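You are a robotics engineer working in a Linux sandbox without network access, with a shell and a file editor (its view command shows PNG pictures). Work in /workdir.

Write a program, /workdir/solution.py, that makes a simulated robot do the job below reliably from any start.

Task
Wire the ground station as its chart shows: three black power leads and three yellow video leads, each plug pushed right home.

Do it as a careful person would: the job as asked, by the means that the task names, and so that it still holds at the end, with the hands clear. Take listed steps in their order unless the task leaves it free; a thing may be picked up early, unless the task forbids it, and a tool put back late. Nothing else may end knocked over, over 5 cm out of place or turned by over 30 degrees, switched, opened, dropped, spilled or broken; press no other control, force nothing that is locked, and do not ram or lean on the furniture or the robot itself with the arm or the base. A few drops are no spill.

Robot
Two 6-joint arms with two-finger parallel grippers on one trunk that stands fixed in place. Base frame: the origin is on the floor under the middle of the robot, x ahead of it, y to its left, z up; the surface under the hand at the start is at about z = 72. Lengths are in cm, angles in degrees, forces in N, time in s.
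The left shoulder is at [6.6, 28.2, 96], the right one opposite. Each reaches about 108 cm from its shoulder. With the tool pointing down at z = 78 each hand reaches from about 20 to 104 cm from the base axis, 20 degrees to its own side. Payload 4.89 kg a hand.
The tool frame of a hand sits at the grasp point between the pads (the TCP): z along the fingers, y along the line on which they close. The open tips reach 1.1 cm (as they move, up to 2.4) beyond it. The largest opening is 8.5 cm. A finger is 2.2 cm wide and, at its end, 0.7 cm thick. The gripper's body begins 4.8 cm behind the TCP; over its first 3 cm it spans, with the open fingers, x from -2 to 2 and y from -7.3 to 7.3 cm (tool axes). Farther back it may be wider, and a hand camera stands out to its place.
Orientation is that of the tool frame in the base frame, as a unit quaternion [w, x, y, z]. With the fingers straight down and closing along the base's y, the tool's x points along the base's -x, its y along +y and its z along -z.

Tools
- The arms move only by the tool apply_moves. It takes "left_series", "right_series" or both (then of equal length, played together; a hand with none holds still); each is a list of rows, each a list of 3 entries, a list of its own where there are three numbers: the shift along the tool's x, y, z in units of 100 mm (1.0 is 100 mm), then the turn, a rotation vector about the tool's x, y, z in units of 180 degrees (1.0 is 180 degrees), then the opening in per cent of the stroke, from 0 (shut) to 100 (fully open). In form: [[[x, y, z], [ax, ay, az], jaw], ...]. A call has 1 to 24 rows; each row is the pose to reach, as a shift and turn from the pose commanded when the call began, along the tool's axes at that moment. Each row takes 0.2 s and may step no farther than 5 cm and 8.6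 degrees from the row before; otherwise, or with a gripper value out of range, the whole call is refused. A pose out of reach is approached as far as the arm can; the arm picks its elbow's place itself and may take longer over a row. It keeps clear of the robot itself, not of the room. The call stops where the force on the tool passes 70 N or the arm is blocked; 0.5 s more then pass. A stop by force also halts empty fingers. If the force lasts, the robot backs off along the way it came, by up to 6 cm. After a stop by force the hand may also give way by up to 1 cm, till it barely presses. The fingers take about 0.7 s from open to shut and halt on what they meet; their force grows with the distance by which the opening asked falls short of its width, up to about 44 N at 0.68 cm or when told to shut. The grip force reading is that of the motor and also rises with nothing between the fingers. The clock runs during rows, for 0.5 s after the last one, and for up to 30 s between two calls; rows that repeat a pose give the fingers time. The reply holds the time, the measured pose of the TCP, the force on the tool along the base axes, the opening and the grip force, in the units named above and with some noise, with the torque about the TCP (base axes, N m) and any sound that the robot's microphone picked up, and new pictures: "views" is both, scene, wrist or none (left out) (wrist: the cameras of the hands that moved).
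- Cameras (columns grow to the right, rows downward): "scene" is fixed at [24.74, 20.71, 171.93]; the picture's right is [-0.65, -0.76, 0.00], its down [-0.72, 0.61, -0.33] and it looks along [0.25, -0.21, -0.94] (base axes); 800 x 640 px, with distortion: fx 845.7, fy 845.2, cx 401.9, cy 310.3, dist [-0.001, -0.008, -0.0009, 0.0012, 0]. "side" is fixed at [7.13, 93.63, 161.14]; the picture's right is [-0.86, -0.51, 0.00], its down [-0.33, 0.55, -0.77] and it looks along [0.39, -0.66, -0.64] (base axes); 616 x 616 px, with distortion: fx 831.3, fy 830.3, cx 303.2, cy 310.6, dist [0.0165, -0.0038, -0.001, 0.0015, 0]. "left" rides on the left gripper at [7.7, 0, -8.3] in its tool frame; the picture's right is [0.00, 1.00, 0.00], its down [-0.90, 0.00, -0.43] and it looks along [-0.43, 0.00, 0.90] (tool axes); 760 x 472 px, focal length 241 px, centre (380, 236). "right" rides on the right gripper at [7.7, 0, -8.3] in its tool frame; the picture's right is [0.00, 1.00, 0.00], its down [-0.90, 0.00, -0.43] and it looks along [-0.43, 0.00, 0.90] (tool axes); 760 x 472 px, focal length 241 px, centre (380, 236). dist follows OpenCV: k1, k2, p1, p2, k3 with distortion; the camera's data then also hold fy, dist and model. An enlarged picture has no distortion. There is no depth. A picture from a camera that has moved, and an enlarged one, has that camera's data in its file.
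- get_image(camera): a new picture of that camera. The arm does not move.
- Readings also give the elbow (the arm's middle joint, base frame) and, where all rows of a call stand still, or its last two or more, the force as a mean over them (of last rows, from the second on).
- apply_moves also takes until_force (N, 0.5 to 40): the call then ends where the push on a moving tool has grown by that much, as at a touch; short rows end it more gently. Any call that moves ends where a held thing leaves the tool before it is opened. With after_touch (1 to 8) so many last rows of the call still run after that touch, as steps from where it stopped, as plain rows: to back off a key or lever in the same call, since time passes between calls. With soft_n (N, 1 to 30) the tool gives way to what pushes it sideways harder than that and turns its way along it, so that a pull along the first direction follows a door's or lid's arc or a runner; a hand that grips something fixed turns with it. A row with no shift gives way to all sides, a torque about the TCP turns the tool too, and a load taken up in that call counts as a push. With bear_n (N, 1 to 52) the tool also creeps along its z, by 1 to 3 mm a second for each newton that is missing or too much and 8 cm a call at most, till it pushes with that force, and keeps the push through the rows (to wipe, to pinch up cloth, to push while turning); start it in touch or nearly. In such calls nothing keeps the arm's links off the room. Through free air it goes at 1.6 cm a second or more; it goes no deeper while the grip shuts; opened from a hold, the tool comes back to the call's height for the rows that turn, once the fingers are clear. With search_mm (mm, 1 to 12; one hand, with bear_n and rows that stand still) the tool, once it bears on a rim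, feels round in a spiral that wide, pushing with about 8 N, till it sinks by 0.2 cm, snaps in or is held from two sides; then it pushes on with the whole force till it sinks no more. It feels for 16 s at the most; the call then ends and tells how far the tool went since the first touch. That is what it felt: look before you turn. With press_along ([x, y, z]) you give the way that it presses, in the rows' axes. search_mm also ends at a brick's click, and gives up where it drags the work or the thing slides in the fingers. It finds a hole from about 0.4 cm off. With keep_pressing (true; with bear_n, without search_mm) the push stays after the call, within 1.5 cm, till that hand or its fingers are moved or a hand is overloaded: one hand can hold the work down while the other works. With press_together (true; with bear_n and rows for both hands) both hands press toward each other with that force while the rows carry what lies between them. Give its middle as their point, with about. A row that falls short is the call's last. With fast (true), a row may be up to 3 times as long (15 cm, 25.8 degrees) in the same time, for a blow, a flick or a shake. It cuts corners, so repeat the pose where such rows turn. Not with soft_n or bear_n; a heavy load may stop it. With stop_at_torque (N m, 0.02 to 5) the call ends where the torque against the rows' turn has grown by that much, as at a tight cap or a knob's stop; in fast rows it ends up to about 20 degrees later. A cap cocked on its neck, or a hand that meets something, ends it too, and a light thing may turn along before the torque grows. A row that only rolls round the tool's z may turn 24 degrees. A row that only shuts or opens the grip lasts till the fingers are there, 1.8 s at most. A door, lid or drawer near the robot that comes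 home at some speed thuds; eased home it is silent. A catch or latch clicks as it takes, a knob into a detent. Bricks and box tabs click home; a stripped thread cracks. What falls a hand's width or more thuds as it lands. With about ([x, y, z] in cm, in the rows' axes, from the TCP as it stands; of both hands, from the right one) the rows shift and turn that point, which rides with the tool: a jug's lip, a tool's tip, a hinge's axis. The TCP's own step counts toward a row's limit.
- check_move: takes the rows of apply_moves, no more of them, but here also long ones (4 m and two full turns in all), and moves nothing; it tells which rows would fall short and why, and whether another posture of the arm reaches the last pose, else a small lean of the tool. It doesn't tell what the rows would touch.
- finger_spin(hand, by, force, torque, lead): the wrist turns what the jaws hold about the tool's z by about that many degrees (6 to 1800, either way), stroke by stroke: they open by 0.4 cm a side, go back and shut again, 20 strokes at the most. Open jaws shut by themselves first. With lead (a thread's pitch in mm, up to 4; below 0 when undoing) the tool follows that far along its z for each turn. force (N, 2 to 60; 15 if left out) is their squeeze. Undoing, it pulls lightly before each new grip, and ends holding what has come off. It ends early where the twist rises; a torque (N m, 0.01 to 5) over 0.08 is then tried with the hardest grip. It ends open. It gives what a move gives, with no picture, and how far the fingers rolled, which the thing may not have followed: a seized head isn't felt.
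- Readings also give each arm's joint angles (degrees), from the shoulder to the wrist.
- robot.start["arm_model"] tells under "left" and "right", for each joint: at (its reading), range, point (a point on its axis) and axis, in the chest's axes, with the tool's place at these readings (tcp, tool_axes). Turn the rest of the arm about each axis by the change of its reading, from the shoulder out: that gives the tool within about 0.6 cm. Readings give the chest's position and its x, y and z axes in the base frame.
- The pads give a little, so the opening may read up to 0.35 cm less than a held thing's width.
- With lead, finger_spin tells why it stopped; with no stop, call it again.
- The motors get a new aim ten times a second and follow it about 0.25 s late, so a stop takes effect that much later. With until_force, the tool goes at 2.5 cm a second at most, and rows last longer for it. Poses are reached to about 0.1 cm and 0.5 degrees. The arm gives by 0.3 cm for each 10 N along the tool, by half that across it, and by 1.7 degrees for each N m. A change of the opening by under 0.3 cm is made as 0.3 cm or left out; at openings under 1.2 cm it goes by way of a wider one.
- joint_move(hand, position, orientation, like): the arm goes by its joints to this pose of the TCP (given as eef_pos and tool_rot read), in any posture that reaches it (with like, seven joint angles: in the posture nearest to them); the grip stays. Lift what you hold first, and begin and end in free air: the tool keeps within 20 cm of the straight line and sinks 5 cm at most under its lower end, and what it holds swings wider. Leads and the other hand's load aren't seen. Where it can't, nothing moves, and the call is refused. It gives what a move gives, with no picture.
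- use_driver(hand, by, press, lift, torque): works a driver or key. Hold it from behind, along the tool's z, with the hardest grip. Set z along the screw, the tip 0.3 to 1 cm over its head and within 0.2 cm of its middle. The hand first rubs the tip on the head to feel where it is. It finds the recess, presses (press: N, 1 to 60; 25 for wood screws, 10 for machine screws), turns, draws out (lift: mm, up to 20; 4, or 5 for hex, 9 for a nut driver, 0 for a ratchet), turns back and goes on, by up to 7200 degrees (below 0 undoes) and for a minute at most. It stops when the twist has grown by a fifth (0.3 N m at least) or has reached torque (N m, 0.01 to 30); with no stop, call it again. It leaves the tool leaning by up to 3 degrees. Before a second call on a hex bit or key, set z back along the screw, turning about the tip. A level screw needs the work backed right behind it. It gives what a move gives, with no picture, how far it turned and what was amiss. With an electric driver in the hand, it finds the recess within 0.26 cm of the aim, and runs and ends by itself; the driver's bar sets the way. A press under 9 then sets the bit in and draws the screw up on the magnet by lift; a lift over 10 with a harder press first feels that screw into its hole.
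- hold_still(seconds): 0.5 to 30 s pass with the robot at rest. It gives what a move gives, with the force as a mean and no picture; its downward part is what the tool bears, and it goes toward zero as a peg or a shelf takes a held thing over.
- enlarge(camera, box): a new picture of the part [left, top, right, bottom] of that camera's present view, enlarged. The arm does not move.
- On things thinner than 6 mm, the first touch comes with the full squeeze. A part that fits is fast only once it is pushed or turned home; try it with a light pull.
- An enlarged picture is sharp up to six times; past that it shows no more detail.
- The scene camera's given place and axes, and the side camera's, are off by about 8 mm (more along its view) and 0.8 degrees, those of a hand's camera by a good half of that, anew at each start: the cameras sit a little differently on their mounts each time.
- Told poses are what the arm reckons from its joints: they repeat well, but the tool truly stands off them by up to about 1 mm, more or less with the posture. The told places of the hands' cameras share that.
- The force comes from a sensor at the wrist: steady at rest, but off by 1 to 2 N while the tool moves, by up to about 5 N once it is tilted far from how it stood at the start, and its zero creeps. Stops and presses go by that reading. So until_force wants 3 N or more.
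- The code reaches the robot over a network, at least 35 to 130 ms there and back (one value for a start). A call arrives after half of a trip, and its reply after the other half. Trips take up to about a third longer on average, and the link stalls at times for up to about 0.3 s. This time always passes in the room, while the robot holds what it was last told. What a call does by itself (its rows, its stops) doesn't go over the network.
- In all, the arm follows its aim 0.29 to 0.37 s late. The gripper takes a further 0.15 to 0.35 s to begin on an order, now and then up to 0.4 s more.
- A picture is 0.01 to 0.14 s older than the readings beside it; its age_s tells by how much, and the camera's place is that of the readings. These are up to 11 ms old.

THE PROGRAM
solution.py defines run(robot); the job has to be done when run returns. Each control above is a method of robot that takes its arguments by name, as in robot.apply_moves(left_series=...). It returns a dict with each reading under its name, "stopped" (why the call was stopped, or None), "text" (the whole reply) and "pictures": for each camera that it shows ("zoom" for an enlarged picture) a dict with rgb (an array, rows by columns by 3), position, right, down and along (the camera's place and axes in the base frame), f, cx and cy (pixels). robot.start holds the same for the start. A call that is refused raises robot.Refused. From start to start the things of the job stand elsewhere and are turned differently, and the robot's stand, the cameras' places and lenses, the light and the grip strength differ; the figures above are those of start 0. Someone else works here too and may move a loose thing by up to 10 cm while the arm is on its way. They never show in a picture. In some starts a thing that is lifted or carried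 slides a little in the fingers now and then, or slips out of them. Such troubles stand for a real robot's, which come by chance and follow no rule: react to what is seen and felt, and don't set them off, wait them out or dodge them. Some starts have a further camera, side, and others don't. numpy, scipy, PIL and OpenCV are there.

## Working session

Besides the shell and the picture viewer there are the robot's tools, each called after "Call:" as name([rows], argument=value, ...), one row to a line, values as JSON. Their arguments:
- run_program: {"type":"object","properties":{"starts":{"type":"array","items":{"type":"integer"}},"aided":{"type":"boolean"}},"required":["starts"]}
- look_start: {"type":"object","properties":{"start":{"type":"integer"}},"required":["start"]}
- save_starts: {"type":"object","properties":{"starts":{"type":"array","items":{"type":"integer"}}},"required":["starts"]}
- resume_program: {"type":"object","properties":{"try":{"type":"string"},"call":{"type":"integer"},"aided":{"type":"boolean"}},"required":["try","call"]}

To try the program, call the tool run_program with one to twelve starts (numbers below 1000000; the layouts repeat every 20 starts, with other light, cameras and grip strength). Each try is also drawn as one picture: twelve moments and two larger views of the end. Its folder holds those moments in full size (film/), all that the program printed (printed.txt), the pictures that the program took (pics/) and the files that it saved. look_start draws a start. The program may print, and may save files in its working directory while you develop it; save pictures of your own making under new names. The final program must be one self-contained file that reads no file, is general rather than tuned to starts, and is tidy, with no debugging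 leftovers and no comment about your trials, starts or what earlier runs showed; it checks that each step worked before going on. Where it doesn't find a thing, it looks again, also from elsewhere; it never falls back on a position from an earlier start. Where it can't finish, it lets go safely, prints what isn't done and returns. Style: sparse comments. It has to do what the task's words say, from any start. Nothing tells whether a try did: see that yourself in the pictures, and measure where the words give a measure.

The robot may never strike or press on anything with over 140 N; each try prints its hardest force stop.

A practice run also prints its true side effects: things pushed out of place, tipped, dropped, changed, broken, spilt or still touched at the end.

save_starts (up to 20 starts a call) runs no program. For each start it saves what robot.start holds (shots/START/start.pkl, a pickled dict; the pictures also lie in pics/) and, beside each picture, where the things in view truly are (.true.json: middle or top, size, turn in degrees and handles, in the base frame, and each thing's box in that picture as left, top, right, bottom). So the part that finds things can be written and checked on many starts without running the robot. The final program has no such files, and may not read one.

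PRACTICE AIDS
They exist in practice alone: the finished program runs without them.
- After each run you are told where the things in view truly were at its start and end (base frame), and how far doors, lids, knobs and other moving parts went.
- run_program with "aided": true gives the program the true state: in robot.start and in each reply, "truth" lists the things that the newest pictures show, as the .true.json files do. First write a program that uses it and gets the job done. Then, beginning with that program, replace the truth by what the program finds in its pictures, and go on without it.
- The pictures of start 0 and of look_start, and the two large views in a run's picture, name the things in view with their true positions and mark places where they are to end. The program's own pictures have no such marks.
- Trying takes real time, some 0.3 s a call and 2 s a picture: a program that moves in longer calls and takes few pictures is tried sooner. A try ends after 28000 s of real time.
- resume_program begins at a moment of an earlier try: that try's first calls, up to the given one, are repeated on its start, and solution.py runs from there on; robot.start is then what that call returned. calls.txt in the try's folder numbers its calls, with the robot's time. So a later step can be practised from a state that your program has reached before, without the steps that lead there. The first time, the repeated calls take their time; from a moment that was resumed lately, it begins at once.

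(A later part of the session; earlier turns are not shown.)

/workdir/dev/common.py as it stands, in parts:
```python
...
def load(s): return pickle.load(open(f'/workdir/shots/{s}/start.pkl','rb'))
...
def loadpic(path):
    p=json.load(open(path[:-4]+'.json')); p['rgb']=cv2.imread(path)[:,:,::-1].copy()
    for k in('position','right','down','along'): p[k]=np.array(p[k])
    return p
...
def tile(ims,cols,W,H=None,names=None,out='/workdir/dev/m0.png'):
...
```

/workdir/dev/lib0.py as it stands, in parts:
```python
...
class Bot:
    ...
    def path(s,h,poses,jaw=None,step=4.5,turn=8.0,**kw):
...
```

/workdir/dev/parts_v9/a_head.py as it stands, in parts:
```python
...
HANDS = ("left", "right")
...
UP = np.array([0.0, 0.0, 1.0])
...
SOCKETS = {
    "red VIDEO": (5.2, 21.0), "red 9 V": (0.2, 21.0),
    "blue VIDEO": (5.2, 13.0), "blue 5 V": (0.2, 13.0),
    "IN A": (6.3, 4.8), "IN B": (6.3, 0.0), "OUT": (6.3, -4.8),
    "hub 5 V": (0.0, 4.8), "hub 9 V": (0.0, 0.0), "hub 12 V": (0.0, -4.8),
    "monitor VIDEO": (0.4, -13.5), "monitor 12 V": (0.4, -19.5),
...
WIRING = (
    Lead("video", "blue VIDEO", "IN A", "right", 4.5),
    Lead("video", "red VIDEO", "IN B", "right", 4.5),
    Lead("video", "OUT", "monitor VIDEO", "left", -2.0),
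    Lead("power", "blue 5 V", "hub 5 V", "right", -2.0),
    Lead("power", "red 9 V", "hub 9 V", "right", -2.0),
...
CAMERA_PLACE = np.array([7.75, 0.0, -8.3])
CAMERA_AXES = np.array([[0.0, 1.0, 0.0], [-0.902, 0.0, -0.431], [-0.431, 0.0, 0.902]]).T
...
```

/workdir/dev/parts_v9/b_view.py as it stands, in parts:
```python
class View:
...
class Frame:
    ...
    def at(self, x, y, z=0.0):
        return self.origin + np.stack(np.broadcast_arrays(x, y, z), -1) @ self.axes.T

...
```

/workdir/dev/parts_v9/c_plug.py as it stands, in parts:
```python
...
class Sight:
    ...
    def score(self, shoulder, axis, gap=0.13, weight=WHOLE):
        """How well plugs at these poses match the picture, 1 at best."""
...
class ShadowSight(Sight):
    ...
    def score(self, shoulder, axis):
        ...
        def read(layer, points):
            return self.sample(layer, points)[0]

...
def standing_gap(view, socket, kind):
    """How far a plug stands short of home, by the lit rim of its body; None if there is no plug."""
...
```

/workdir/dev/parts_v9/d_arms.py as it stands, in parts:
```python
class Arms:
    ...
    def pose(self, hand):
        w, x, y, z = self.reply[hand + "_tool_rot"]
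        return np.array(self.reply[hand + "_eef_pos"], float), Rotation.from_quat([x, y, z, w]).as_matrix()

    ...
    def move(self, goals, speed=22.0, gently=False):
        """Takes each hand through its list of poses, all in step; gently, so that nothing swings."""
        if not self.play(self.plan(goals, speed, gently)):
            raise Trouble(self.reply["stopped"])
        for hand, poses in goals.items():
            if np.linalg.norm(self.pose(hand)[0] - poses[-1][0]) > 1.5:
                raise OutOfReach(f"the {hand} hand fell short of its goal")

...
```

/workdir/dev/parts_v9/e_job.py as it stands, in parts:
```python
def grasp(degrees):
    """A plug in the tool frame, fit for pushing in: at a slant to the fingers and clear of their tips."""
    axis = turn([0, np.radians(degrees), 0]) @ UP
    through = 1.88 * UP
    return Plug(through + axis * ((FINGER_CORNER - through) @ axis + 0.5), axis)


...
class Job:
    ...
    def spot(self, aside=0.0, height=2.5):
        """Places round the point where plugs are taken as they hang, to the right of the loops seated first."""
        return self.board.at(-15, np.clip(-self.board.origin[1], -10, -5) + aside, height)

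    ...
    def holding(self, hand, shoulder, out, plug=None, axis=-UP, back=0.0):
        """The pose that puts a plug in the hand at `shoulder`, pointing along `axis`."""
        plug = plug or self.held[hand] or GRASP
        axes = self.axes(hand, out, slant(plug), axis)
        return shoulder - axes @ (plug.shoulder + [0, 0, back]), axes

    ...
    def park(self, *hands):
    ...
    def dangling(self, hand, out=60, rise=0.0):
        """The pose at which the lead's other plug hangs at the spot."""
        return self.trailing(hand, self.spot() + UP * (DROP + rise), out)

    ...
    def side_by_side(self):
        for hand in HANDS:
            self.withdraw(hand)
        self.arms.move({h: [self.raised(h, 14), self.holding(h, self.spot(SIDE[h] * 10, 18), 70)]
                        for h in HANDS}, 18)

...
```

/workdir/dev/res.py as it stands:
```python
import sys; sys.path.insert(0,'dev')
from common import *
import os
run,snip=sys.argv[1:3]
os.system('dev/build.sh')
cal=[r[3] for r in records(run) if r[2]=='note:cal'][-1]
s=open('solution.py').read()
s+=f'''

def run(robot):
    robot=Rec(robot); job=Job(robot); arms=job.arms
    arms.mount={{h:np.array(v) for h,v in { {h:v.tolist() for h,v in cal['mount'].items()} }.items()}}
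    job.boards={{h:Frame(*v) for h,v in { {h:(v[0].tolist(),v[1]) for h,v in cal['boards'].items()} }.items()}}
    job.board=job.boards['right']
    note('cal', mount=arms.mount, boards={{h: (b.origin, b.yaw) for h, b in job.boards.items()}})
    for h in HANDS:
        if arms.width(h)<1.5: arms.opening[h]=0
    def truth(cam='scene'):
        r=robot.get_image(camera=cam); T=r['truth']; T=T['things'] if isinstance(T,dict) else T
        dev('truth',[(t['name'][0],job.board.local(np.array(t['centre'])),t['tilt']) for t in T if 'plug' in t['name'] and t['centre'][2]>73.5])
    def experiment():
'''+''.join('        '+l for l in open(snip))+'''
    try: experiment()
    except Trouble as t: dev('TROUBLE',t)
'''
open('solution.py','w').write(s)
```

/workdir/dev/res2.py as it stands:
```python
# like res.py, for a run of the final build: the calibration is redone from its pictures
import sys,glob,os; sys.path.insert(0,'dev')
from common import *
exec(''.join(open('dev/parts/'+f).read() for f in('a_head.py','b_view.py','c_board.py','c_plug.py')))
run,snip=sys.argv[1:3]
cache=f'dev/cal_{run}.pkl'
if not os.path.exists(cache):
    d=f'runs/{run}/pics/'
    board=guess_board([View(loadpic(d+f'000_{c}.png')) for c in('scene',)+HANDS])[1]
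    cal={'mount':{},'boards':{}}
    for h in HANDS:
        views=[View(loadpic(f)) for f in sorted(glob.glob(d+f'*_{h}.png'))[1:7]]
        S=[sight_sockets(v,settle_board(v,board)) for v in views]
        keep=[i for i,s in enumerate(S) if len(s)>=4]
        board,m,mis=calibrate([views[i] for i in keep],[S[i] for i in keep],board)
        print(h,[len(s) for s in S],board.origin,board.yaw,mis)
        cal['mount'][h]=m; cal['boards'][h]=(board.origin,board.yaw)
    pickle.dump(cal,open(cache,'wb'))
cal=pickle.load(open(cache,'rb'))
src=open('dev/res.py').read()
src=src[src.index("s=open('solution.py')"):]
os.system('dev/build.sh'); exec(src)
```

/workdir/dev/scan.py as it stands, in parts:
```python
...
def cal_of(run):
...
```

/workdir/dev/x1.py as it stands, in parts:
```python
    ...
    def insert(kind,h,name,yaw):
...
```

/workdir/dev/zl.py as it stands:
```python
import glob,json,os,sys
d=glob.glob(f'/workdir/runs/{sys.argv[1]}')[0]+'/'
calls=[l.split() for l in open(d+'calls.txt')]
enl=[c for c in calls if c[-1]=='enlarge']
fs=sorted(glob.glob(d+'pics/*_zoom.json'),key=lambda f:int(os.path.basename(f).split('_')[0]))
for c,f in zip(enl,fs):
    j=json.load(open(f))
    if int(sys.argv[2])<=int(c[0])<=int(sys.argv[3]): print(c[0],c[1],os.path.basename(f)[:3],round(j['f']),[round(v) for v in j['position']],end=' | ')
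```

```bash
cd /workdir; tail -45 runs/041_start467000/calls.txt | tr '\n' ';'; echo; python dev/zl.py 041_start467000 500 553; echo; cat dev/seatscan.py; sed -n '/^def standing_gap/,/^def /p' solution.py
```

```text
509 1311.5 s enlarge;510 1313.4 s apply_moves;511 1313.5 s enlarge;512 1315.4 s apply_moves;513 1315.5 s enlarge;514 1319.9 s apply_moves;515 1320.0 s enlarge;516 1320.9 s apply_moves;517 1322.4 s apply_moves;518 1322.5 s enlarge;519 1328.0 s apply_moves;520 1333.5 s apply_moves;521 1334.8 s apply_moves;522 1337.9 s apply_moves;523 1339.4 s apply_moves;524 1340.9 s apply_moves;525 1341.0 s enlarge;526 1347.5 s apply_moves;527 1348.6 s apply_moves;528 1350.0 s apply_moves;529 1351.2 s apply_moves;530 1353.0 s apply_moves;531 1353.9 s apply_moves;532 1355.7 s apply_moves;533 1356.7 s apply_moves;534 1356.8 s enlarge;535 1362.4 s apply_moves;536 1367.9 s apply_moves;537 1370.8 s apply_moves;538 1376.2 s apply_moves;539 1379.9 s apply_moves;540 1384.4 s apply_moves;541 1385.9 s apply_moves;542 1386.0 s enlarge;543 1392.6 s apply_moves;544 1393.7 s apply_moves;545 1394.8 s apply_moves;546 1396.0 s apply_moves;547 1397.9 s apply_moves;548 1399.0 s apply_moves;549 1399.1 s enlarge;550 1404.7 s apply_moves;551 1410.1 s apply_moves;552 1411.8 s apply_moves;553 1416.9 s apply_moves;
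500 1288.5 557 965 [39, 5, 83] | 509 1311.5 566 525 [54, -20, 90] | 511 1313.5 568 525 [45, -22, 90] | 513 1315.5 570 526 [37, -20, 90] | 515 1320.0 572 965 [40, -16, 84] | 518 1322.5 575 965 [40, -16, 84] | 525 1341.0 583 774 [48, -3, 83] | 534 1356.8 592 721 [45, -2, 84] | 542 1386.0 600 770 [48, -23, 82] | 549 1399.1 607 725 [45, -23, 84] | 
import sys; sys.argv,args=sys.argv[:1],sys.argv[1:]
src=open('dev/scan.py').read(); exec(src[:src.index("if __name__")])
KIND={n:l.kind for l in WIRING for n in (l.left,l.right)}; HAND={getattr(l,h):h for l in WIRING for h in HANDS}
def seats(run):
    cal=cal_of(run)
    for f in sorted(glob.glob(f'runs/{run}/pics/*_zoom.json'),key=lambda f:int(os.path.basename(f).split('_')[0])):
        j=json.load(open(f))
        if not 765<j['f']<780: continue
        p=loadpic(f[:-5]+'.png'); ca=np.stack([p[k] for k in('right','down','along')],1); A=ca@np.linalg.inv(CAMERA_AXES); pose=(p['position']-A@CAMERA_PLACE,A)
        tip=pose[0]+A[:,2]*1.88
        name=min(SOCKETS,key=lambda n:np.linalg.norm((Frame(*cal['boards'][HAND[n]]).at(*SOCKETS[n])-tip)[:2])); h=HAND[name]
        yield f[-13:-10],name,View(p,cal['mount'][h]),pose,Frame(*cal['boards'][h]).at(*SOCKETS[name])
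def measure(view,pose,socket,kind):
    plug,sight=Plug(socket+UP*(PIN[kind]+1.2),-UP),Sight(view,kind); p0=plug
    slides=np.arange(-1.0,1.5,0.05)
    scores=sight.score(plug.shoulder+slides[:,None]*plug.axis,plug.axis,0.1,FRONT)
    plug=refine(Plug(plug.at(slides[np.argmax(scores)]),plug.axis),[sight],[plug.axis,pose[1][:,1]],[],FRONT,(0.12,0.08))
    pr=lambda p:(lambda q:(q.shoulder-FINGER_CORNER)@q.axis)(p.within(pose))
    return pr(p0),pr(plug),plug.score,scores[19:22].max()
if __name__=='__main__':
  for run in sorted(os.path.basename(r) for pre in args for r in glob.glob(f'runs/{pre}*')):
    for n,name,view,pose,socket in seats(run):
        print(run,n,name.replace(' ','_'),'before %.2f now %.2f score %.2f stay %.2f'%measure(view,pose,socket,KIND[name]),flush=True)
def standing_gap(view, socket, kind):
    """How far a plug stands short of home, by the lit rim of its body; None if there is no plug."""
    if Sight(view, kind).score(socket + 0.05 * UP, -UP)[0] < 0.15:
        return None
    toward = unit((view.place - socket) * [1, 1, 0])
    rim = np.array([about_z(a) @ toward for a in range(-40, 41, 5)]) * (PLUG_RADIUS - 0.04)
    gaps = np.arange(-0.5, 0.9, 0.02)
    image, _ = view.warp(socket + (BODY + gaps)[:, None, None] * UP + rim)
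    light = blur(np.log(image.mean(-1) + 12), 1.5)
    step = np.median(light[8:] - light[:-8], 1)
    return gaps[4 + np.argmax(step)]


class Arms:
    """Moves the hands by poses in the base frame."""

    def __init__(self, robot):
        self.robot = robot
        self.reply = robot.start
        self.opening = {h: min(STROKE, self.width(h)) for h in HANDS}
        self.mount = {h: np.zeros(6) for h in HANDS}
        self.sounds = Counter()

    def call(self, control, **arguments):
        try:
            self.reply = getattr(self.robot, control)(**arguments)
        except self.robot.Refused as refusal:
            raise Trouble(refusal) from refusal
        self.sounds.update(s for s in ("snap", "pop") if s in str(self.reply.get("heard")))

    def pose(self, hand):
        w, x, y, z = self.reply[hand + "_tool_rot"]
        return np.array(self.reply[hand + "_eef_pos"], float), Rotation.from_quat([x, y, z, w]).as_matrix()

    def width(self, hand):
        return self.reply[hand + "_gripper_width"]

    def row(self, hand, base, pose):
        shift = base[1].T @ (pose[0] - base[0]) / 10
        spin = Rotation.from_matrix(base[1].T @ pose[1]).as_rotvec() / np.pi
        return [shift.tolist(), spin.tolist(), float(np.clip(self.opening[hand] / STROKE * 100, 0, 100))]

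    def play(self, tracks, **options):
        """Runs the hands through equally long lists of poses; False if that was stopped."""
        base = {h: self.pose(h) for h in tracks}
        length = len(next(iter(tracks.values())))
        for first in range(0, length, ROWS):
            part = {h: track[first:first + ROWS] for h, track in tracks.items()}
            series = {h + "_series": [self.row(h, base[h], pose) for pose in part[h]] for h in part}
            self.call("apply_moves", **series, **options)
            if self.reply["stopped"]:
                return False
            base = {h: part[h][-1] for h in part}
        return True

    def plan(self, goals, speed, gently=False):
        curves = {h: Curve([self.pose(h)] + list(poses), -60 * SIDE[h]) for h, poses in goals.items()}
        for count in range(ROWS if gently else 1, 400):
            s = np.arange(count + 1) / count
            s = s - (1.0 if gently else 0.6) * np.sin(2 * np.pi * s) / (2 * np.pi)
            tracks = {h: [curve.at(t) for t in s] for h, curve in curves.items()}
            if all(small_steps(track, speed * 0.2) for track in tracks.values()):
                break
        return {h: track[1:] for h, track in tracks.items()}

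    def move(self, goals, speed=22.0, gently=False):
        """Takes each hand through its list of poses, all in step; gently, so that nothing swings."""
        if not self.play(self.plan(goals, speed, gently)):
            raise Trouble(self.reply["stopped"])
        for hand, poses in goals.items():
            if np.linalg.norm(self.pose(hand)[0] - poses[-1][0]) > 1.5:
                raise OutOfReach(f"the {hand} hand fell short of its goal")

    def go(self, hand, *poses, speed=22.0, gently=False):
        self.move({hand: poses}, speed, gently)

    def unfold(self, hand, pose):
        x, y, z, w = Rotation.from_matrix(pose[1]).as_quat().tolist()
        self.call("joint_move", hand=hand, position=pose[0].tolist(), orientation=[w, x, y, z],
                  like=list(self.robot.start[hand + "_joint angles"]))

    def feel(self, hand, pose, force, speed=3.0):
        """A slow move that ends at a touch; True if the way was free."""
        return self.play(self.plan({hand: [pose]}, speed), until_force=force)

    def shifted(self, hand, shift):
        place, axes = self.pose(hand)
        return place + shift, axes

    def press(self, hand, **options):
        pose = self.pose(hand)
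        self.play({hand: [pose] * 6}, bear_n=PUSH, press_along=(pose[1].T @ -UP).tolist(), **options)

    def push_in(self, hand, rim, search):
        """Lets a pin find its hole, by light touches or a spiral, and pushes; True if it snapped in."""
        def entered():
            return self.pose(hand)[0][2] < rim - 0.24

        snaps, idle = self.sounds["snap"], self.reply[hand + "_force"][2]
        for _ in range(4):
            if not entered():
                self.feel(hand, self.shifted(hand, -0.8 * UP), 7)
        if not entered():
            self.press(hand, search_mm=search)
        if entered() and self.sounds["snap"] == snaps:
            self.press(hand)
            self.go(hand, self.shifted(hand, 0.018 * (self.reply[hand + "_force"][2] - idle) * UP))
        return self.sounds["snap"] > snaps

    def grip(self, hand, opening):
        self.opening[hand] = opening
        self.play({hand: [self.pose(hand)]})

    def wait(self, seconds):
        self.call("hold_still", seconds=seconds)

    def look(self, camera):
        return View(self.robot.get_image(camera=camera)["pictures"][camera], self.mount.get(camera))

    def zoom(self, hand, point, factor):
        place, axes = self.pose(hand)
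        q = (axes.T @ (point - place) - CAMERA_PLACE) @ CAMERA_AXES
        half = CAMERA_SIZE / 2 / factor
        middle = np.clip(CAMERA_SIZE / 2 + CAMERA_FOCAL * q[:2] / max(q[2], 1), half, CAMERA_SIZE - half)
        box = [int(round(v)) for v in (*(middle - half), *(middle + half))]
        return View(self.robot.enlarge(camera=hand, box=box)["pictures"]["zoom"], self.mount[hand])


class Curve:
    """Poses joined by straight lines; the yaw stays within a half turn of `middle`."""

    def __init__(self, poses, middle):
        self.places = [np.asarray(p, float) for p, _ in poses]
        self.yaws = [(yaw_of(axes) - middle + 180) % 360 - 180 + middle for _, axes in poses]
        self.tilts = [about_z(-yaw) @ axes for yaw, (_, axes) in zip(self.yaws, poses)]
        self.spins = [Rotation.from_matrix(a.T @ b).as_rotvec() for a, b in zip(self.tilts, self.tilts[1:])]

    def at(self, t):
        t = np.clip(t, 0, 1) * len(self.spins)
        i = min(int(t), len(self.spins) - 1)
        t -= i
        yaw = self.yaws[i] + t * (self.yaws[i + 1] - self.yaws[i])
        return (self.places[i] + t * (self.places[i + 1] - self.places[i]),
                about_z(yaw) @ self.tilts[i] @ turn(self.spins[i] * t))


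def small_steps(track, longest):
```

```bash
cd /workdir; python dev/zl.py 041_start412014 1 826 | tr '|' '\n' | awk '{printf "%s |", $0} END {print ""}' | cut -c1-9000; grep -n hold_still runs/041_start412014/calls.txt | tr '\n' ';'
```

```text
32 76.3 042 483 [51, -15, 107]  | 35 85.6 046 725 [48, -7, 95]  | 53 152.8 072 527 [59, -30, 90]  | 55 154.9 074 526 [51, -33, 90]  | 57 157.0 076 525 [42, -30, 90]  | 59 159.7 078 965 [45, -27, 83]  | 62 162.6 082 965 [45, -27, 83]  | 69 179.2 090 527 [59, -1, 90]  | 71 181.3 093 525 [51, 1, 90]  | 73 183.4 095 525 [42, -1, 90]  | 75 185.8 097 965 [45, -5, 84]  | 78 188.7 100 965 [45, -5, 84]  | 84 203.6 107 770 [60, -8, 83]  | 94 222.2 119 725 [57, -9, 84]  | 102 251.1 129 774 [58, 5, 82]  | 110 265.8 138 722 [55, 6, 82]  | 118 297.4 148 483 [51, -15, 107]  | 123 315.0 154 722 [34, -20, 95]  | 141 378.9 175 525 [59, -1, 90]  | 143 380.9 177 525 [51, 1, 90]  | 145 383.1 179 525 [42, -1, 90]  | 147 385.5 181 965 [45, -4, 83]  | 150 388.3 184 965 [44, -4, 83]  | 159 412.1 194 526 [59, -30, 90]  | 161 414.3 196 525 [51, -33, 90]  | 163 416.4 199 525 [42, -30, 90]  | 165 418.9 201 965 [46, -26, 83]  | 168 421.6 204 965 [46, -26, 83]  | 176 443.1 213 770 [60, -13, 82]  | 185 459.0 222 725 [56, -14, 82]  | 193 488.7 231 771 [59, 13, 83]  | 201 503.2 240 725 [56, 14, 84]  | 208 532.6 248 483 [52, -16, 107]  | 211 541.0 251 721 [56, -8, 95]  | 230 610.0 272 527 [59, -30, 90]  | 232 612.1 274 525 [51, -32, 90]  | 234 614.2 276 527 [42, -30, 90]  | 236 616.5 278 965 [45, -27, 83]  | 239 619.4 281 965 [45, -27, 83]  | 248 643.1 291 525 [59, -1, 90]  | 250 645.2 293 527 [51, 1, 90]  | 252 647.4 295 525 [42, -1, 90]  | 254 649.5 297 965 [44, -5, 84]  | 257 652.3 300 965 [44, -5, 84]  | 264 671.1 308 774 [59, -13, 82]  | 272 685.6 316 725 [56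, -12, 82]  | 280 716.0 325 774 [54, -27, 84]  | 289 732.5 334 725 [51, -27, 85]  | 297 762.7 343 483 [52, -6, 107]  | 300 774.2 346 725 [60, -14, 95]  | 319 842.7 367 525 [59, -1, 90]  | 321 844.8 369 526 [50, 1, 90]  | 323 846.9 371 527 [42, -1, 90]  | 325 849.5 373 965 [45, -4, 83]  | 328 852.2 376 965 [45, -4, 83]  | 341 892.0 390 483 [52, -6, 107]  | 347 915.6 397 725 [61, -11, 95]  | 366 983.8 417 526 [59, -30, 90]  | 368 985.9 419 525 [51, -33, 90]  | 370 988.0 421 527 [42, -30, 90]  | 372 994.3 423 965 [47, -26, 84]  | 375 997.2 426 965 [47, -26, 84]  | 384 1021.0 436 527 [59, -1, 90]  | 386 1023.0 438 527 [50, 1, 90]  | 388 1025.2 440 527 [42, -1, 90]  | 390 1027.7 442 965 [42, -4, 84]  | 393 1030.4 445 965 [42, -4, 84]  | 400 1049.6 452 770 [55, -8, 85]  | 409 1066.3 461 722 [52, -9, 87]  | 417 1095.2 470 770 [53, 5, 83]  | 427 1116.8 480 722 [50, 5, 84]  | 435 1146.8 489 483 [52, -6, 107]  | 438 1157.4 492 725 [45, -5, 95]  | 457 1226.5 512 526 [59, -1, 90]  | 459 1228.6 514 527 [51, 1, 90]  | 461 1230.8 516 525 [42, -1, 90]  | 463 1233.3 518 965 [44, -5, 83]  | 466 1236.2 521 965 [44, -5, 83]  | 508 1369.1 565 483 [51, -6, 107]  | 512 1385.5 569 721 [62, -5, 95]  | 530 1453.2 588 527 [59, -1, 90]  | 532 1455.3 590 526 [51, 1, 90]  | 534 1457.4 592 525 [42, -1, 90]  | 536 1460.8 594 965 [41, -4, 84]  | 539 1463.7 597 965 [41, -5, 85]  | 575 1580.1 635 483 [52, -6, 107]  | 579 1595.2 639 410 [51, 10, 107]  | 583 1609.2 643 721 [58, 2, 95]  | 600 1670.7 661 527 [59, -30, 90]  | 602 1672.8 663 527 [51, -33, 90]  | 604 1674.9 665 526 [42, -30, 90]  | 608 1692.1 669 525 [64, -31, 96]  | 610 1694.2 671 525 [59, -33, 98]  | 612 1696.3 673 527 [51, -34, 97]  | 614 1703.0 675 965 [50, -27, 91]  | 617 1705.9 678 965 [50, -27, 91]  | 625 1725.9 686 527 [59, -1, 90]  | 627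 1728.0 688 525 [51, 1, 90]  | 629 1730.1 690 527 [42, -1, 90]  | 633 1744.4 695 525 [52, 1, 98]  | 635 1746.5 697 526 [46, 2, 95]  | 637 1748.8 699 525 [39, 0, 94]  | 639 1753.0 701 965 [42, -5, 89]  | 642 1756.1 704 965 [42, -5, 89]  | 648 1769.5 710 770 [54, -13, 85]  | 657 1786.4 719 725 [52, -13, 86]  | 665 1814.5 727 770 [56, 13, 87]  | 675 1832.5 738 721 [54, 13, 89]  | 682 1860.9 745 483 [52, -6, 107]  | 685 1870.6 748 722 [53, -15, 95]  | 701 1900.3 764 483 [52, -6, 107]  | 704 1911.6 767 725 [58, -16, 95]  | 720 1941.0 784 483 [52, -6, 107]  | 723 1950.8 787 725 [58, -20, 95]  | 739 1979.2 803 483 [51, -6, 107]  | 742 1988.8 806 721 [58, -23, 95]  | 760 2053.3 825 525 [59, -1, 90]  | 762 2055.4 827 525 [51, 1, 90]  | 764 2057.5 829 525 [42, -1, 90]  | 766 2059.8 831 965 [44, -4, 83]  | 769 2062.7 834 965 [44, -4, 83]  | 778 2086.5 843 526 [59, -30, 90]  | 780 2088.6 845 525 [51, -32, 90]  | 782 2090.7 847 526 [42, -30, 90]  | 784 2094.8 849 965 [46, -26, 84]  | 787 2097.7 852 965 [46, -26, 83]  | 795 2118.1 860 771 [53, -13, 83]  | 805 2136.0 870 721 [50, -12, 84]  | 813 2165.8 879 770 [54, -33, 81]  | 822 2182.2 888 721 [50, -33, 82]  |  |
52:52 152.7 s hold_still;68:68 179.1 s hold_still;140:140 378.8 s hold_still;158:158 412.0 s hold_still;229:229 609.9 s hold_still;247:247 643.0 s hold_still;318:318 842.6 s hold_still;336:336 875.4 s hold_still;365:365 983.7 s hold_still;383:383 1020.8 s hold_still;456:456 1226.4 s hold_still;471:471 1252.1 s hold_still;475:475 1264.9 s hold_still;478:478 1275.5 s hold_still;482:482 1288.1 s hold_still;486:486 1300.7 s hold_still;489:489 1311.3 s hold_still;493:493 1324.2 s hold_still;496:496 1334.7 s hold_still;529:529 1453.1 s hold_still;543:543 1477.1 s hold_still;546:546 1487.5 s hold_still;549:549 1497.5 s hold_still;552:552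 1507.5 s hold_still;555:555 1517.5 s hold_still;558:558 1527.7 s hold_still;561:561 1537.7 s hold_still;564:564 1547.8 s hold_still;599:599 1670.6 s hold_still;607:607 1692.0 s hold_still;624:624 1725.8 s hold_still;632:632 1744.2 s hold_still;698:698 1891.2 s hold_still;717:717 1930.1 s hold_still;736:736 1969.9 s hold_still;759:759 2053.2 s hold_still;777:777 2086.4 s hold_still;
```

View /workdir/runs/041_start412014/film.png

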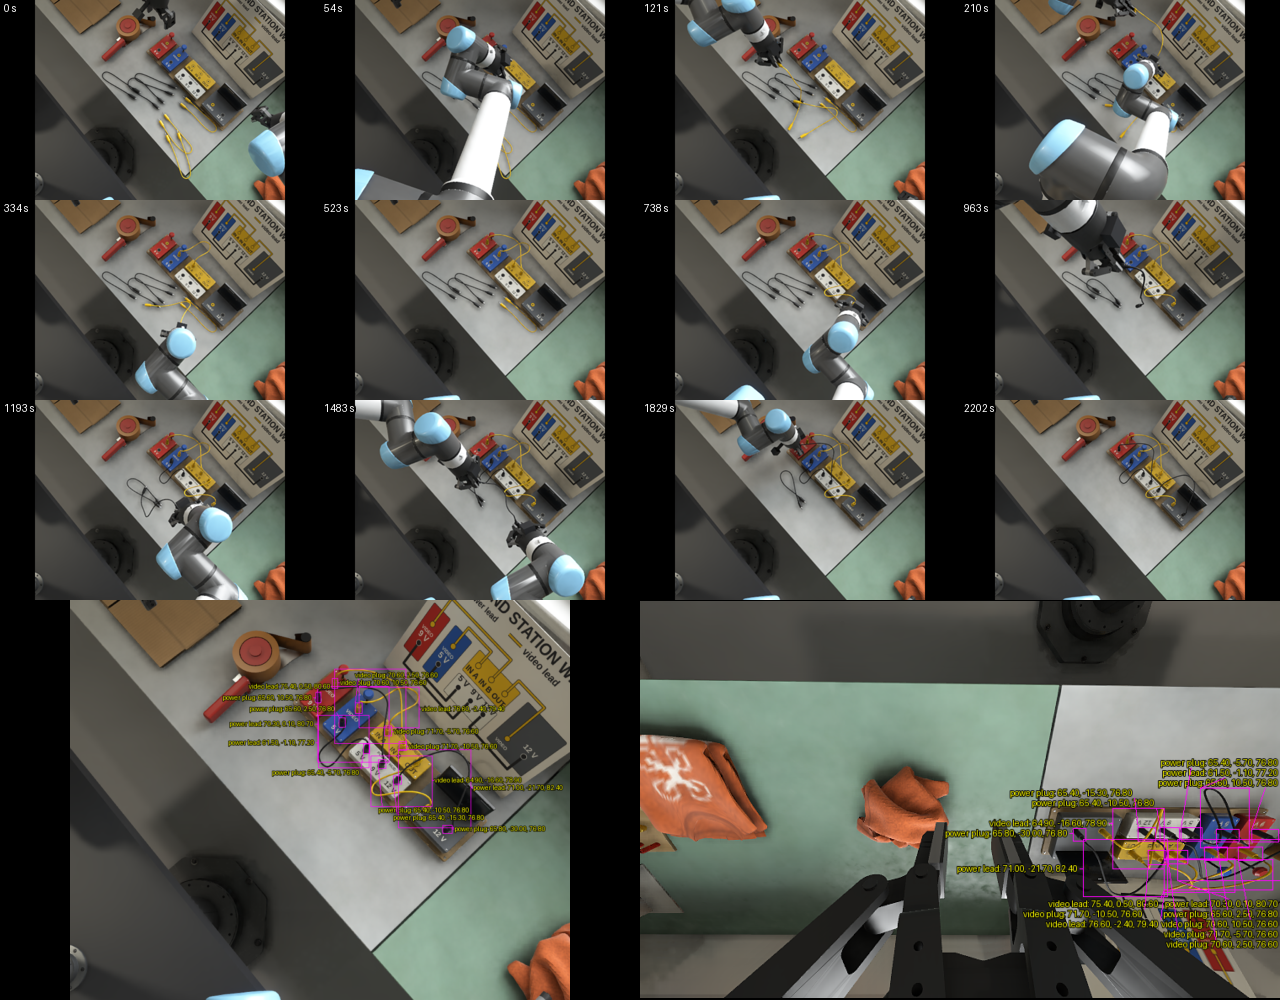

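```bash
cd /workdir; cat > dev/x6.py <<'EOF'
import sys; sys.argv,args=sys.argv[:1],sys.argv[1:]
src=open('dev/scan.py').read(); exec(src[:src.index("if __name__")])
run=args[0]; cal=cal_of(run)
KIND={n:l.kind for l in WIRING for n in (l.left,l.right)}; HAND={getattr(l,h):h for l in WIRING for h in HANDS}
ims=[];names=[]
for n in args[1:]:
    p=loadpic(f'runs/{run}/pics/{n}_zoom.png'); ca=np.stack([p[k] for k in('right','down','along')],1); A=ca@np.linalg.inv(CAMERA_AXES); pose=(p['position']-A@CAMERA_PLACE,A)
    tip=pose[0]+A[:,2]*(1.88+(5.5 if p['f']<750 else 0))
    name=min(SOCKETS,key=lambda n:np.linalg.norm((Frame(*cal['boards'][HAND[n]]).at(*SOCKETS[n])-tip)[:2])); h=HAND[name]
    v=View(p,cal['mount'][h]); s=Frame(*cal['boards'][h]).at(*SOCKETS[name])
    print(n,name,pose[0].round(2),s.round(2),'tip-socket',(tip-s).round(2),'gap',standing_gap(v,s,KIND[name]),Sight(v,KIND[name]).score(s+0.05*UP,-UP))
    ims.append(v.rgb); names.append(n+' '+name)
tile(ims,2,760,names=names)
EOF
sed -n 1,25p dev/scan.py; python dev/x6.py 041_start467000 583 592 600 607
```

```text
import sys,glob,os; sys.path.insert(0,'dev')
from common import *
exec(''.join(open('dev/parts/'+f).read() for f in('a_head.py','b_view.py','c_board.py','c_plug.py')))
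def cal_of(run):
    cache=f'dev/cal_{run}.pkl'
    if not os.path.exists(cache):
        d=f'runs/{run}/pics/'
        board=guess_board([View(loadpic(d+f'000_{c}.png')) for c in('scene',)+HANDS])[1]
        cal={'mount':{},'boards':{}}
        for h in HANDS:
            views=[View(loadpic(f)) for f in sorted(glob.glob(d+f'*_{h}.png'))[1:7]]
            S=[sight_sockets(v,settle_board(v,board)) for v in views]
            keep=[i for i,s in enumerate(S) if len(s)>=4]
            board,m,mis=calibrate([views[i] for i in keep],[S[i] for i in keep],board)
            cal['mount'][h]=m; cal['boards'][h]=(board.origin,board.yaw)
        pickle.dump(cal,open(cache,'wb'))
    return pickle.load(open(cache,'rb'))
def triples(run):
    fs=sorted(glob.glob(f'runs/{run}/pics/*_zoom.json'),key=lambda f:int(os.path.basename(f).split('_')[0])); J=[json.load(open(f)) for f in fs]
    i=0
    while i+2<len(fs):
        t=J[i:i+3]
        if all(375<j['f']<530 and abs(j['f']-t[0]['f'])<5 and j['along'][2]>-0.85 for j in t):
            yield [f[:-5]+'.png' for f in fs[i:i+3]]; i+=3
        else: i+=1
583 hub 12 V [59.24 -5.08 80.64] [60.37 -5.35 75.51] tip-socket [-0.04  0.03  3.61] gap None [0.14971632]
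592 hub 12 V [56.16 -4.52 81.83] [60.37 -5.35 75.51] tip-socket [ 0.04 -0.1   0.35] gap -0.03999999999999959 [0.77634918]
600 monitor 12 V [ 59.51 -20.16  80.72] [ 60.7  -19.89  75.56] tip-socket [ 0.06 -0.    3.78] gap -0.3799999999999999 [0.16670772]
607 monitor 12 V [ 55.76 -21.06  83.16] [ 60.7  -19.89  75.56] tip-socket [-0.09 -0.16  2.12] gap 0.0600000000000005 [0.3891617]
```

View /workdir/dev/m0.png

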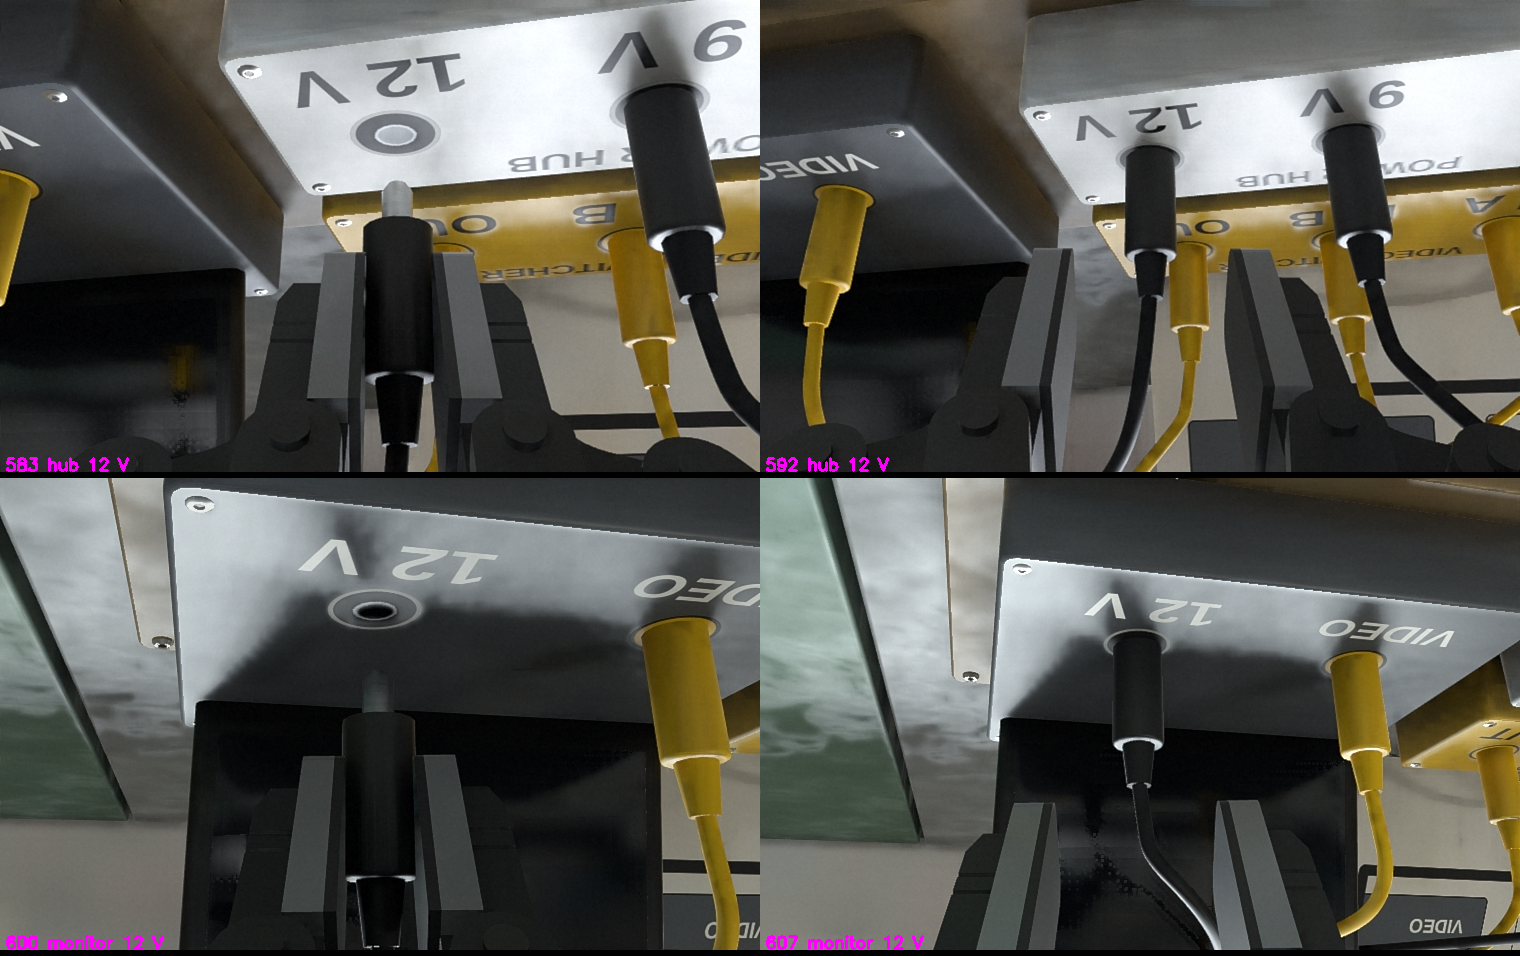

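```bash
cd /workdir; grep -h "heard: snap" runs/02[3-7]*/log.txt | sed 's/.*\[seat\]//' | cut -c1-75 | sed 's/\[[-0-9., ]*\]//; s/left\|right//g; s/row [0-9]*//' | sort | uniq -c | sort -rn | head; grep -h -A3 "heard: snap | stopped in row . (.* hand): the force" runs/0[23]*/log.txt | grep -v "^--" | cut -c1-110 | head -40; grep -c joint_move runs/041_start412014/calls.txt
python - <<'EOF'
import json,numpy as np
for n in ('100','184','300','376','445','521','597','704','834'):
    j=json.load(open(f'/workdir/runs/041_start412014/pics/{n}_zoom.json')); print(n,j['position'],j['along'],j['right'])
EOF
cat > dev/sn_b.py <<'EOF'
job.park(*HANDS)
for y in (-5, 0, 10):
    job.spot=lambda aside=0.0,height=2.5: job.board.at(-15,y+aside,height)
    for s,r in ((15,None),(25,None),(36,None),(44,None),(15,15),(15,44),(30,30)):
        job.held={'left':grasp(s),'right':None if r is None else grasp(r)}
        step='sbs'
        try:
            job.side_by_side(); step='dangle'
            arms.move({'left':[job.dangling('left')],'right':[job.holding('right',job.spot(-1,6),70)]},16)
            dev('ok',y,s,r,arms.reply['left_joint angles'])
        except Trouble as t:
            dev('FAIL',y,s,r,step,t,arms.pose('left')[0]-job.dangling('left')[0],arms.reply['left_joint angles'])
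EOF
python dev/res2.py 041_start412014 dev/sn_b.py
```

```text
    256  heard: snap
     13  the  tool went since the first touch:  | heard: s
     12  the  tool went since the first touch:  | heard: 
     10  the  tool went since the first touch:  | heard: sn
      2  the  tool went since the first touch:  | heard: sna
0
100 [45.07, -5.38, 83.92] [0.3871, -0.7881, -0.4787] [0.852, 0.5042, -0.141]
184 [44.4, -4.43, 83.22] [0.4295, -0.7653, -0.4793] [0.8614, 0.5067, -0.0373]
300 [43.77, -4.68, 84.02] [0.3662, -0.8054, -0.4661] [0.8455, 0.4972, -0.1949]
376 [45.2, -4.32, 82.91] [0.4343, -0.7622, -0.48] [0.8633, 0.5044, -0.0198]
445 [42.19, -4.31, 83.97] [0.4025, -0.7825, -0.4751] [0.8557, 0.5061, -0.1083]
521 [44.08, -4.92, 83.09] [0.4827, -0.7284, -0.4863] [0.8582, 0.504, 0.0972]
597 [40.99, -4.58, 84.52] [0.4841, -0.7365, -0.4726] [0.8565, 0.5094, 0.0834]
704 [41.99, -4.82, 89.25] [0.4852, -0.8237, -0.2934] [0.8608, 0.5089, -0.0051]
834 [43.81, -4.4, 83.01] [0.4661, -0.746, -0.4756] [0.8592, 0.51, 0.0423]
1322 /workdir/solution.py
left [9, 8, 10, 10, 10, 10] [ 65.42457036 -10.44932355  75.49639151] 0.23118494117317812 0.0868540613719212
right [12, 10, 11, 11, 9, 8] [ 65.61446863 -10.50520659  75.5352348 ] 0.3788692449797747 0.0922872849504392
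```

Call:
resume_program(try="041_start412014", call=1, aided=true)

```text
start 412014: the program ran to its end; ended at 208 s after 55 calls; force stops 0; side effects: none; picture: runs/042_start412014/film.png
truly, at the start (base frame, cm): power lead middle [41.5, 12.9, 72.3]; power plug middle [42.6, 2.6, 72.6], turned -90.0 degrees; power plug middle [45.8, 3.5, 72.6], turned -64.0 degrees; power lead middle [47.8, 2.6, 72.5]; power plug middle [47.5, -7.7, 72.6], turned -173.0 degrees; power plug middle [50.8, -7.3, 72.6], turned -170.0 degrees; power lead middle [53.2, 2.6, 72.3]; power plug middle [56.0, -7.4, 72.6], turned -72.0 degrees; power plug middle [59.1, -6.0, 72.6], turned -51.0 degrees; video lead middle [40.2, -32.3, 72.4]; video plug middle [42.0, -21.3, 72.6], turned 164.0 degrees; video plug middle [46.4, -23.8, 72.6], turned 151.0 degrees; video lead middle [45.3, -24.9, 72.3]; video plug middle [44.2, -14.8, 72.6], turned 173.0 degrees; video plug middle [47.7, -14.2, 72.6], turned -26.0 degrees; video lead middle [59.0, -25.5, 72.2]
truly, at the end (base frame, cm): power lead middle [41.5, 12.9, 72.3]; power plug middle [42.6, 2.6, 72.6], turned -90.0 degrees; power plug middle [45.8, 3.5, 72.6], turned -64.0 degrees; power lead middle [47.8, 2.6, 72.5]; power plug middle [47.5, -7.7, 72.6], turned -173.0 degrees; power plug middle [50.8, -7.3, 72.6], turned -170.0 degrees; power lead middle [53.2, 2.6, 72.3]; power plug middle [56.0, -7.4, 72.6], turned -72.0 degrees; power plug middle [59.1, -6.0, 72.6], turned -51.0 degrees; video lead middle [40.2, -32.3, 72.4]; video plug middle [42.0, -21.3, 72.6], turned 164.0 degrees; video plug middle [46.4, -23.8, 72.6], turned 151.0 degrees; video lead middle [45.3, -24.9, 72.3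]; video plug middle [44.2, -14.8, 72.6], turned 173.0 degrees; video plug middle [47.7, -14.2, 72.6], turned -26.0 degrees; video lead middle [59.0, -25.5, 72.2]
```

```bash
cd /workdir; cat runs/042_start412014/log.txt | cut -c1-230; grep -h "heard: snap" runs/0*/log.txt | grep -v "went since" | grep stopped | cut -c1-160 | head
```

```text
   3 t=   18 r=  19    [] left hand out of reach, approached as far as the arm can: row 10 (row 10: joint 3 at its end (1 is at the shou
   3 t=   18 r=  19 FAIL -5 15 None dangle the left hand fell short of its goal [0.43 1.54 -3.56] (43.20, 60.30, 0.00, 4.20, 29.50, 101.00, -15.20)
   6 t=   27 r=  31    [] left hand out of reach, approached as far as the arm can: row 12 (row 12: joint 3 at its end (1 is at the shou
   6 t=   27 r=  31 FAIL -5 25 None dangle the left hand fell short of its goal [0.14 0.98 -1.98] (43.20, 60.10, 0.00, 1.10, 29.10, 99.70, -14.80)
   9 t=   38 r=  45    [] left hand out of reach, approached as far as the arm can: row 14 (row 14: joint 3 at its end (1 is at the shou
   9 t=   38 r=  45 ok -5 36 None (43.00, 57.20, 0.00, 3.30, 32.00, 98.00, -14.70)
  12 t=   49 r=  60 ok -5 44 None (42.70, 44.50, 0.00, 26.70, 49.30, 96.70, -15.60)
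  14 t=   56 r=  71    [] left hand out of reach, approached as far as the arm can: row 10 (row 10: joint 3 at its end (1 is at the shou
  14 t=   56 r=  71 FAIL -5 15 15 dangle the left hand fell short of its goal [0.40 1.53 -3.53] (43.20, 61.20, 0.00, 2.40, 28.40, 101.10, -15.10)
  16 t=   64 r=  83    [] left hand out of reach, approached as far as the arm can: row 10 (row 10: joint 3 at its end (1 is at the shou
  16 t=   64 r=  83 FAIL -5 15 44 dangle the left hand fell short of its goal [0.50 1.62 -3.55] (43.00, 60.70, 0.00, 3.40, 29.00, 100.90, -15.30)
  19 t=   75 r=  98    [] left hand out of reach, approached as far as the arm can: row 12 (row 12: the arm is stretched; short by 0.4 c
  19 t=   75 r=  98 FAIL -5 30 30 dangle the left hand fell short of its goal [0.17 0.59 -1.42] (43.10, 56.20, 0.00, 7.50, 33.70, 98.90, -15.10)
  21 t=   82 r= 107    [] left hand out of reach, approached as far as the arm can: row 12 (row 12: joint 3 at its end (1 is at the shou
  21 t=   82 r= 107 FAIL 0 15 None dangle the left hand fell short of its goal [0.26 0.73 -1.87] (41.40, 61.30, 0.00, 1.10, 20.30, 103.40, -14.10)
  24 t=   93 r= 122    [] left hand out of reach, approached as far as the arm can: row 14 (row 14: joint 3 at its end (1 is at the shou
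  24 t=   93 r= 122 ok 0 25 None (41.30, 57.40, 0.00, 5.30, 24.20, 101.80, -14.40)
  27 t=  104 r= 137 ok 0 36 None (40.60, 43.10, 0.00, 30.00, 43.80, 99.80, -16.60)
  30 t=  115 r= 149 ok 0 44 None (39.80, 35.10, 0.00, 42.90, 56.50, 97.70, -18.30)
  32 t=  123 r= 155    [] left hand out of reach, approached as far as the arm can: row 12 (row 12: joint 3 at its end (1 is at the shou
  32 t=  123 r= 155 FAIL 0 15 15 dangle the left hand fell short of its goal [0.28 0.73 -1.90] (41.40, 61.00, 0.00, 1.90, 20.70, 103.40, -14.30)
  34 t=  131 r= 161    [] left hand out of reach, approached as far as the arm can: row 12 (row 12: joint 3 at its end (1 is at the shou
  34 t=  131 r= 161 FAIL 0 15 44 dangle the left hand fell short of its goal [0.14 0.77 -1.94] (41.50, 59.40, 0.00, 5.20, 22.20, 103.60, -14.00)
  37 t=  142 r= 167 ok 0 30 30 (41.10, 51.80, 0.00, 14.70, 31.20, 101.00, -14.60)
  39 t=  151 r= 172 ok 10 15 None (36.60, 44.40, 0.00, 33.30, 28.10, 108.10, -14.60)
  42 t=  162 r= 178 ok 10 25 None (35.60, 36.20, 0.00, 44.10, 41.10, 105.70, -18.40)
  45 t=  174 r= 184 ok 10 36 None (34.30, 28.20, 0.00, 54.70, 54.30, 102.70, -22.50)
  48 t=  185 r= 190 ok 10 44 None (33.10, 22.20, 0.00, 62.80, 64.50, 100.10, -24.50)
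  50 t=  192 r= 195 ok 10 15 15 (36.50, 44.80, 0.00, 32.50, 27.60, 107.80, -14.60)
  51 t=  195 r= 196    [side_by_side] right hand out of reach, approached as far as the arm can: row 9 (row 9: the arm would meet the other arm; sho
  52 t=  196 r= 197 FAIL 10 15 44 sbs the left hand fell short of its goal [-0.35 1.51 -0.37] (35.10, 36.50, 0.00, 45.50, 39.10, 107.10, -18.80)
  55 t=  208 r= 204 ok 10 30 30 (35.00, 32.50, 0.00, 49.00, 47.20, 104.30, -20.30)
```

```bash
cd /workdir; sed -n '322,348p' runs/041_start412014/calls.txt | tr '\n' ';'; echo; sed -n '462,482p' runs/041_start412014/calls.txt | tr '\n' ';'; echo; grep -h "leaves\|left the\|no longer\|slipped" runs/0[123]*/log.txt | sed 's/.*\] //' | cut -c1-150 | sed 's/row [0-9]*//' | sort | uniq -c | sort -rn | head; grep -h "stopped in row" runs/0[123]*/log.txt | sed 's/.*stopped in row [0-9]* //; s/left hand\|right hand//' | cut -c1-70 | sort | uniq -c | sort -rn | head; python - <<'EOF'
import sys; sys.path.insert(0,'dev')
from common import *
d='runs/041_start412014/pics/'
ns=['343','346','367','371','373','376','390','397','417']
tile([cv2.imread(d+n+'_zoom.png')[:,:,::-1] for n in ns],3,560,names=ns)
EOF
```

```text
322 846.8 s apply_moves;323 846.9 s enlarge;324 849.4 s apply_moves;325 849.5 s enlarge;326 850.5 s apply_moves;327 852.1 s apply_moves;328 852.2 s enlarge;329 856.0 s apply_moves;330 861.6 s apply_moves;331 862.8 s apply_moves;332 864.3 s apply_moves;333 865.6 s apply_moves;334 871.2 s apply_moves;335 873.8 s apply_moves;336 875.4 s hold_still;337 881.0 s apply_moves;338 884.0 s apply_moves;339 890.5 s apply_moves;340 891.9 s apply_moves;341 892.0 s enlarge;342 898.2 s apply_moves;343 901.8 s apply_moves;344 907.8 s apply_moves;345 913.5 s apply_moves;346 915.5 s apply_moves;347 915.6 s enlarge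;348 917.0 s apply_moves;
462 1233.2 s apply_moves;463 1233.3 s enlarge;464 1234.3 s apply_moves;465 1236.1 s apply_moves;466 1236.2 s enlarge;467 1241.8 s apply_moves;468 1243.6 s apply_moves;469 1247.4 s apply_moves;470 1250.5 s apply_moves;471 1252.1 s hold_still;472 1254.1 s apply_moves;473 1260.0 s apply_moves;474 1263.3 s apply_moves;475 1264.9 s hold_still;476 1270.7 s apply_moves;477 1273.9 s apply_moves;478 1275.5 s hold_still;479 1277.5 s apply_moves;480 1283.3 s apply_moves;481 1286.5 s apply_moves;482 1288.1 s hold_still;
      3 stopped in  (right hand): the held thing left the tool
      2 heard: thud | stopped in  (right hand): the held thing left the tool
      1 stopped in  (left hand): the held thing left the tool
      1  522 t= 1282 r=2584 TROUBLE advance stopped in  (right hand): the held thing left the tool; the commanded pose is now the measured one
      1  288 t=  626 r= 796 TROUBLE advance stopped in  (right hand): the held thing left the tool; the commanded pose is now the measured one
      1  263 t=  575 r= 570 TROUBLE advance stopped in  (right hand): the held thing left the tool; the commanded pose is now the measured one
      1  261 t=  575 r= 576 TROUBLE advance stopped in  (right hand): the held thing left the tool; the commanded pose is now the measured one
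   1066 (): the force on the tool changed by as much as was asked; the command
    375 (): it sank and bears again, or is held from two sides
      6 (): the held thing left the tool
      4 (): the held thing left the tool; the commanded pose is now the measur
```

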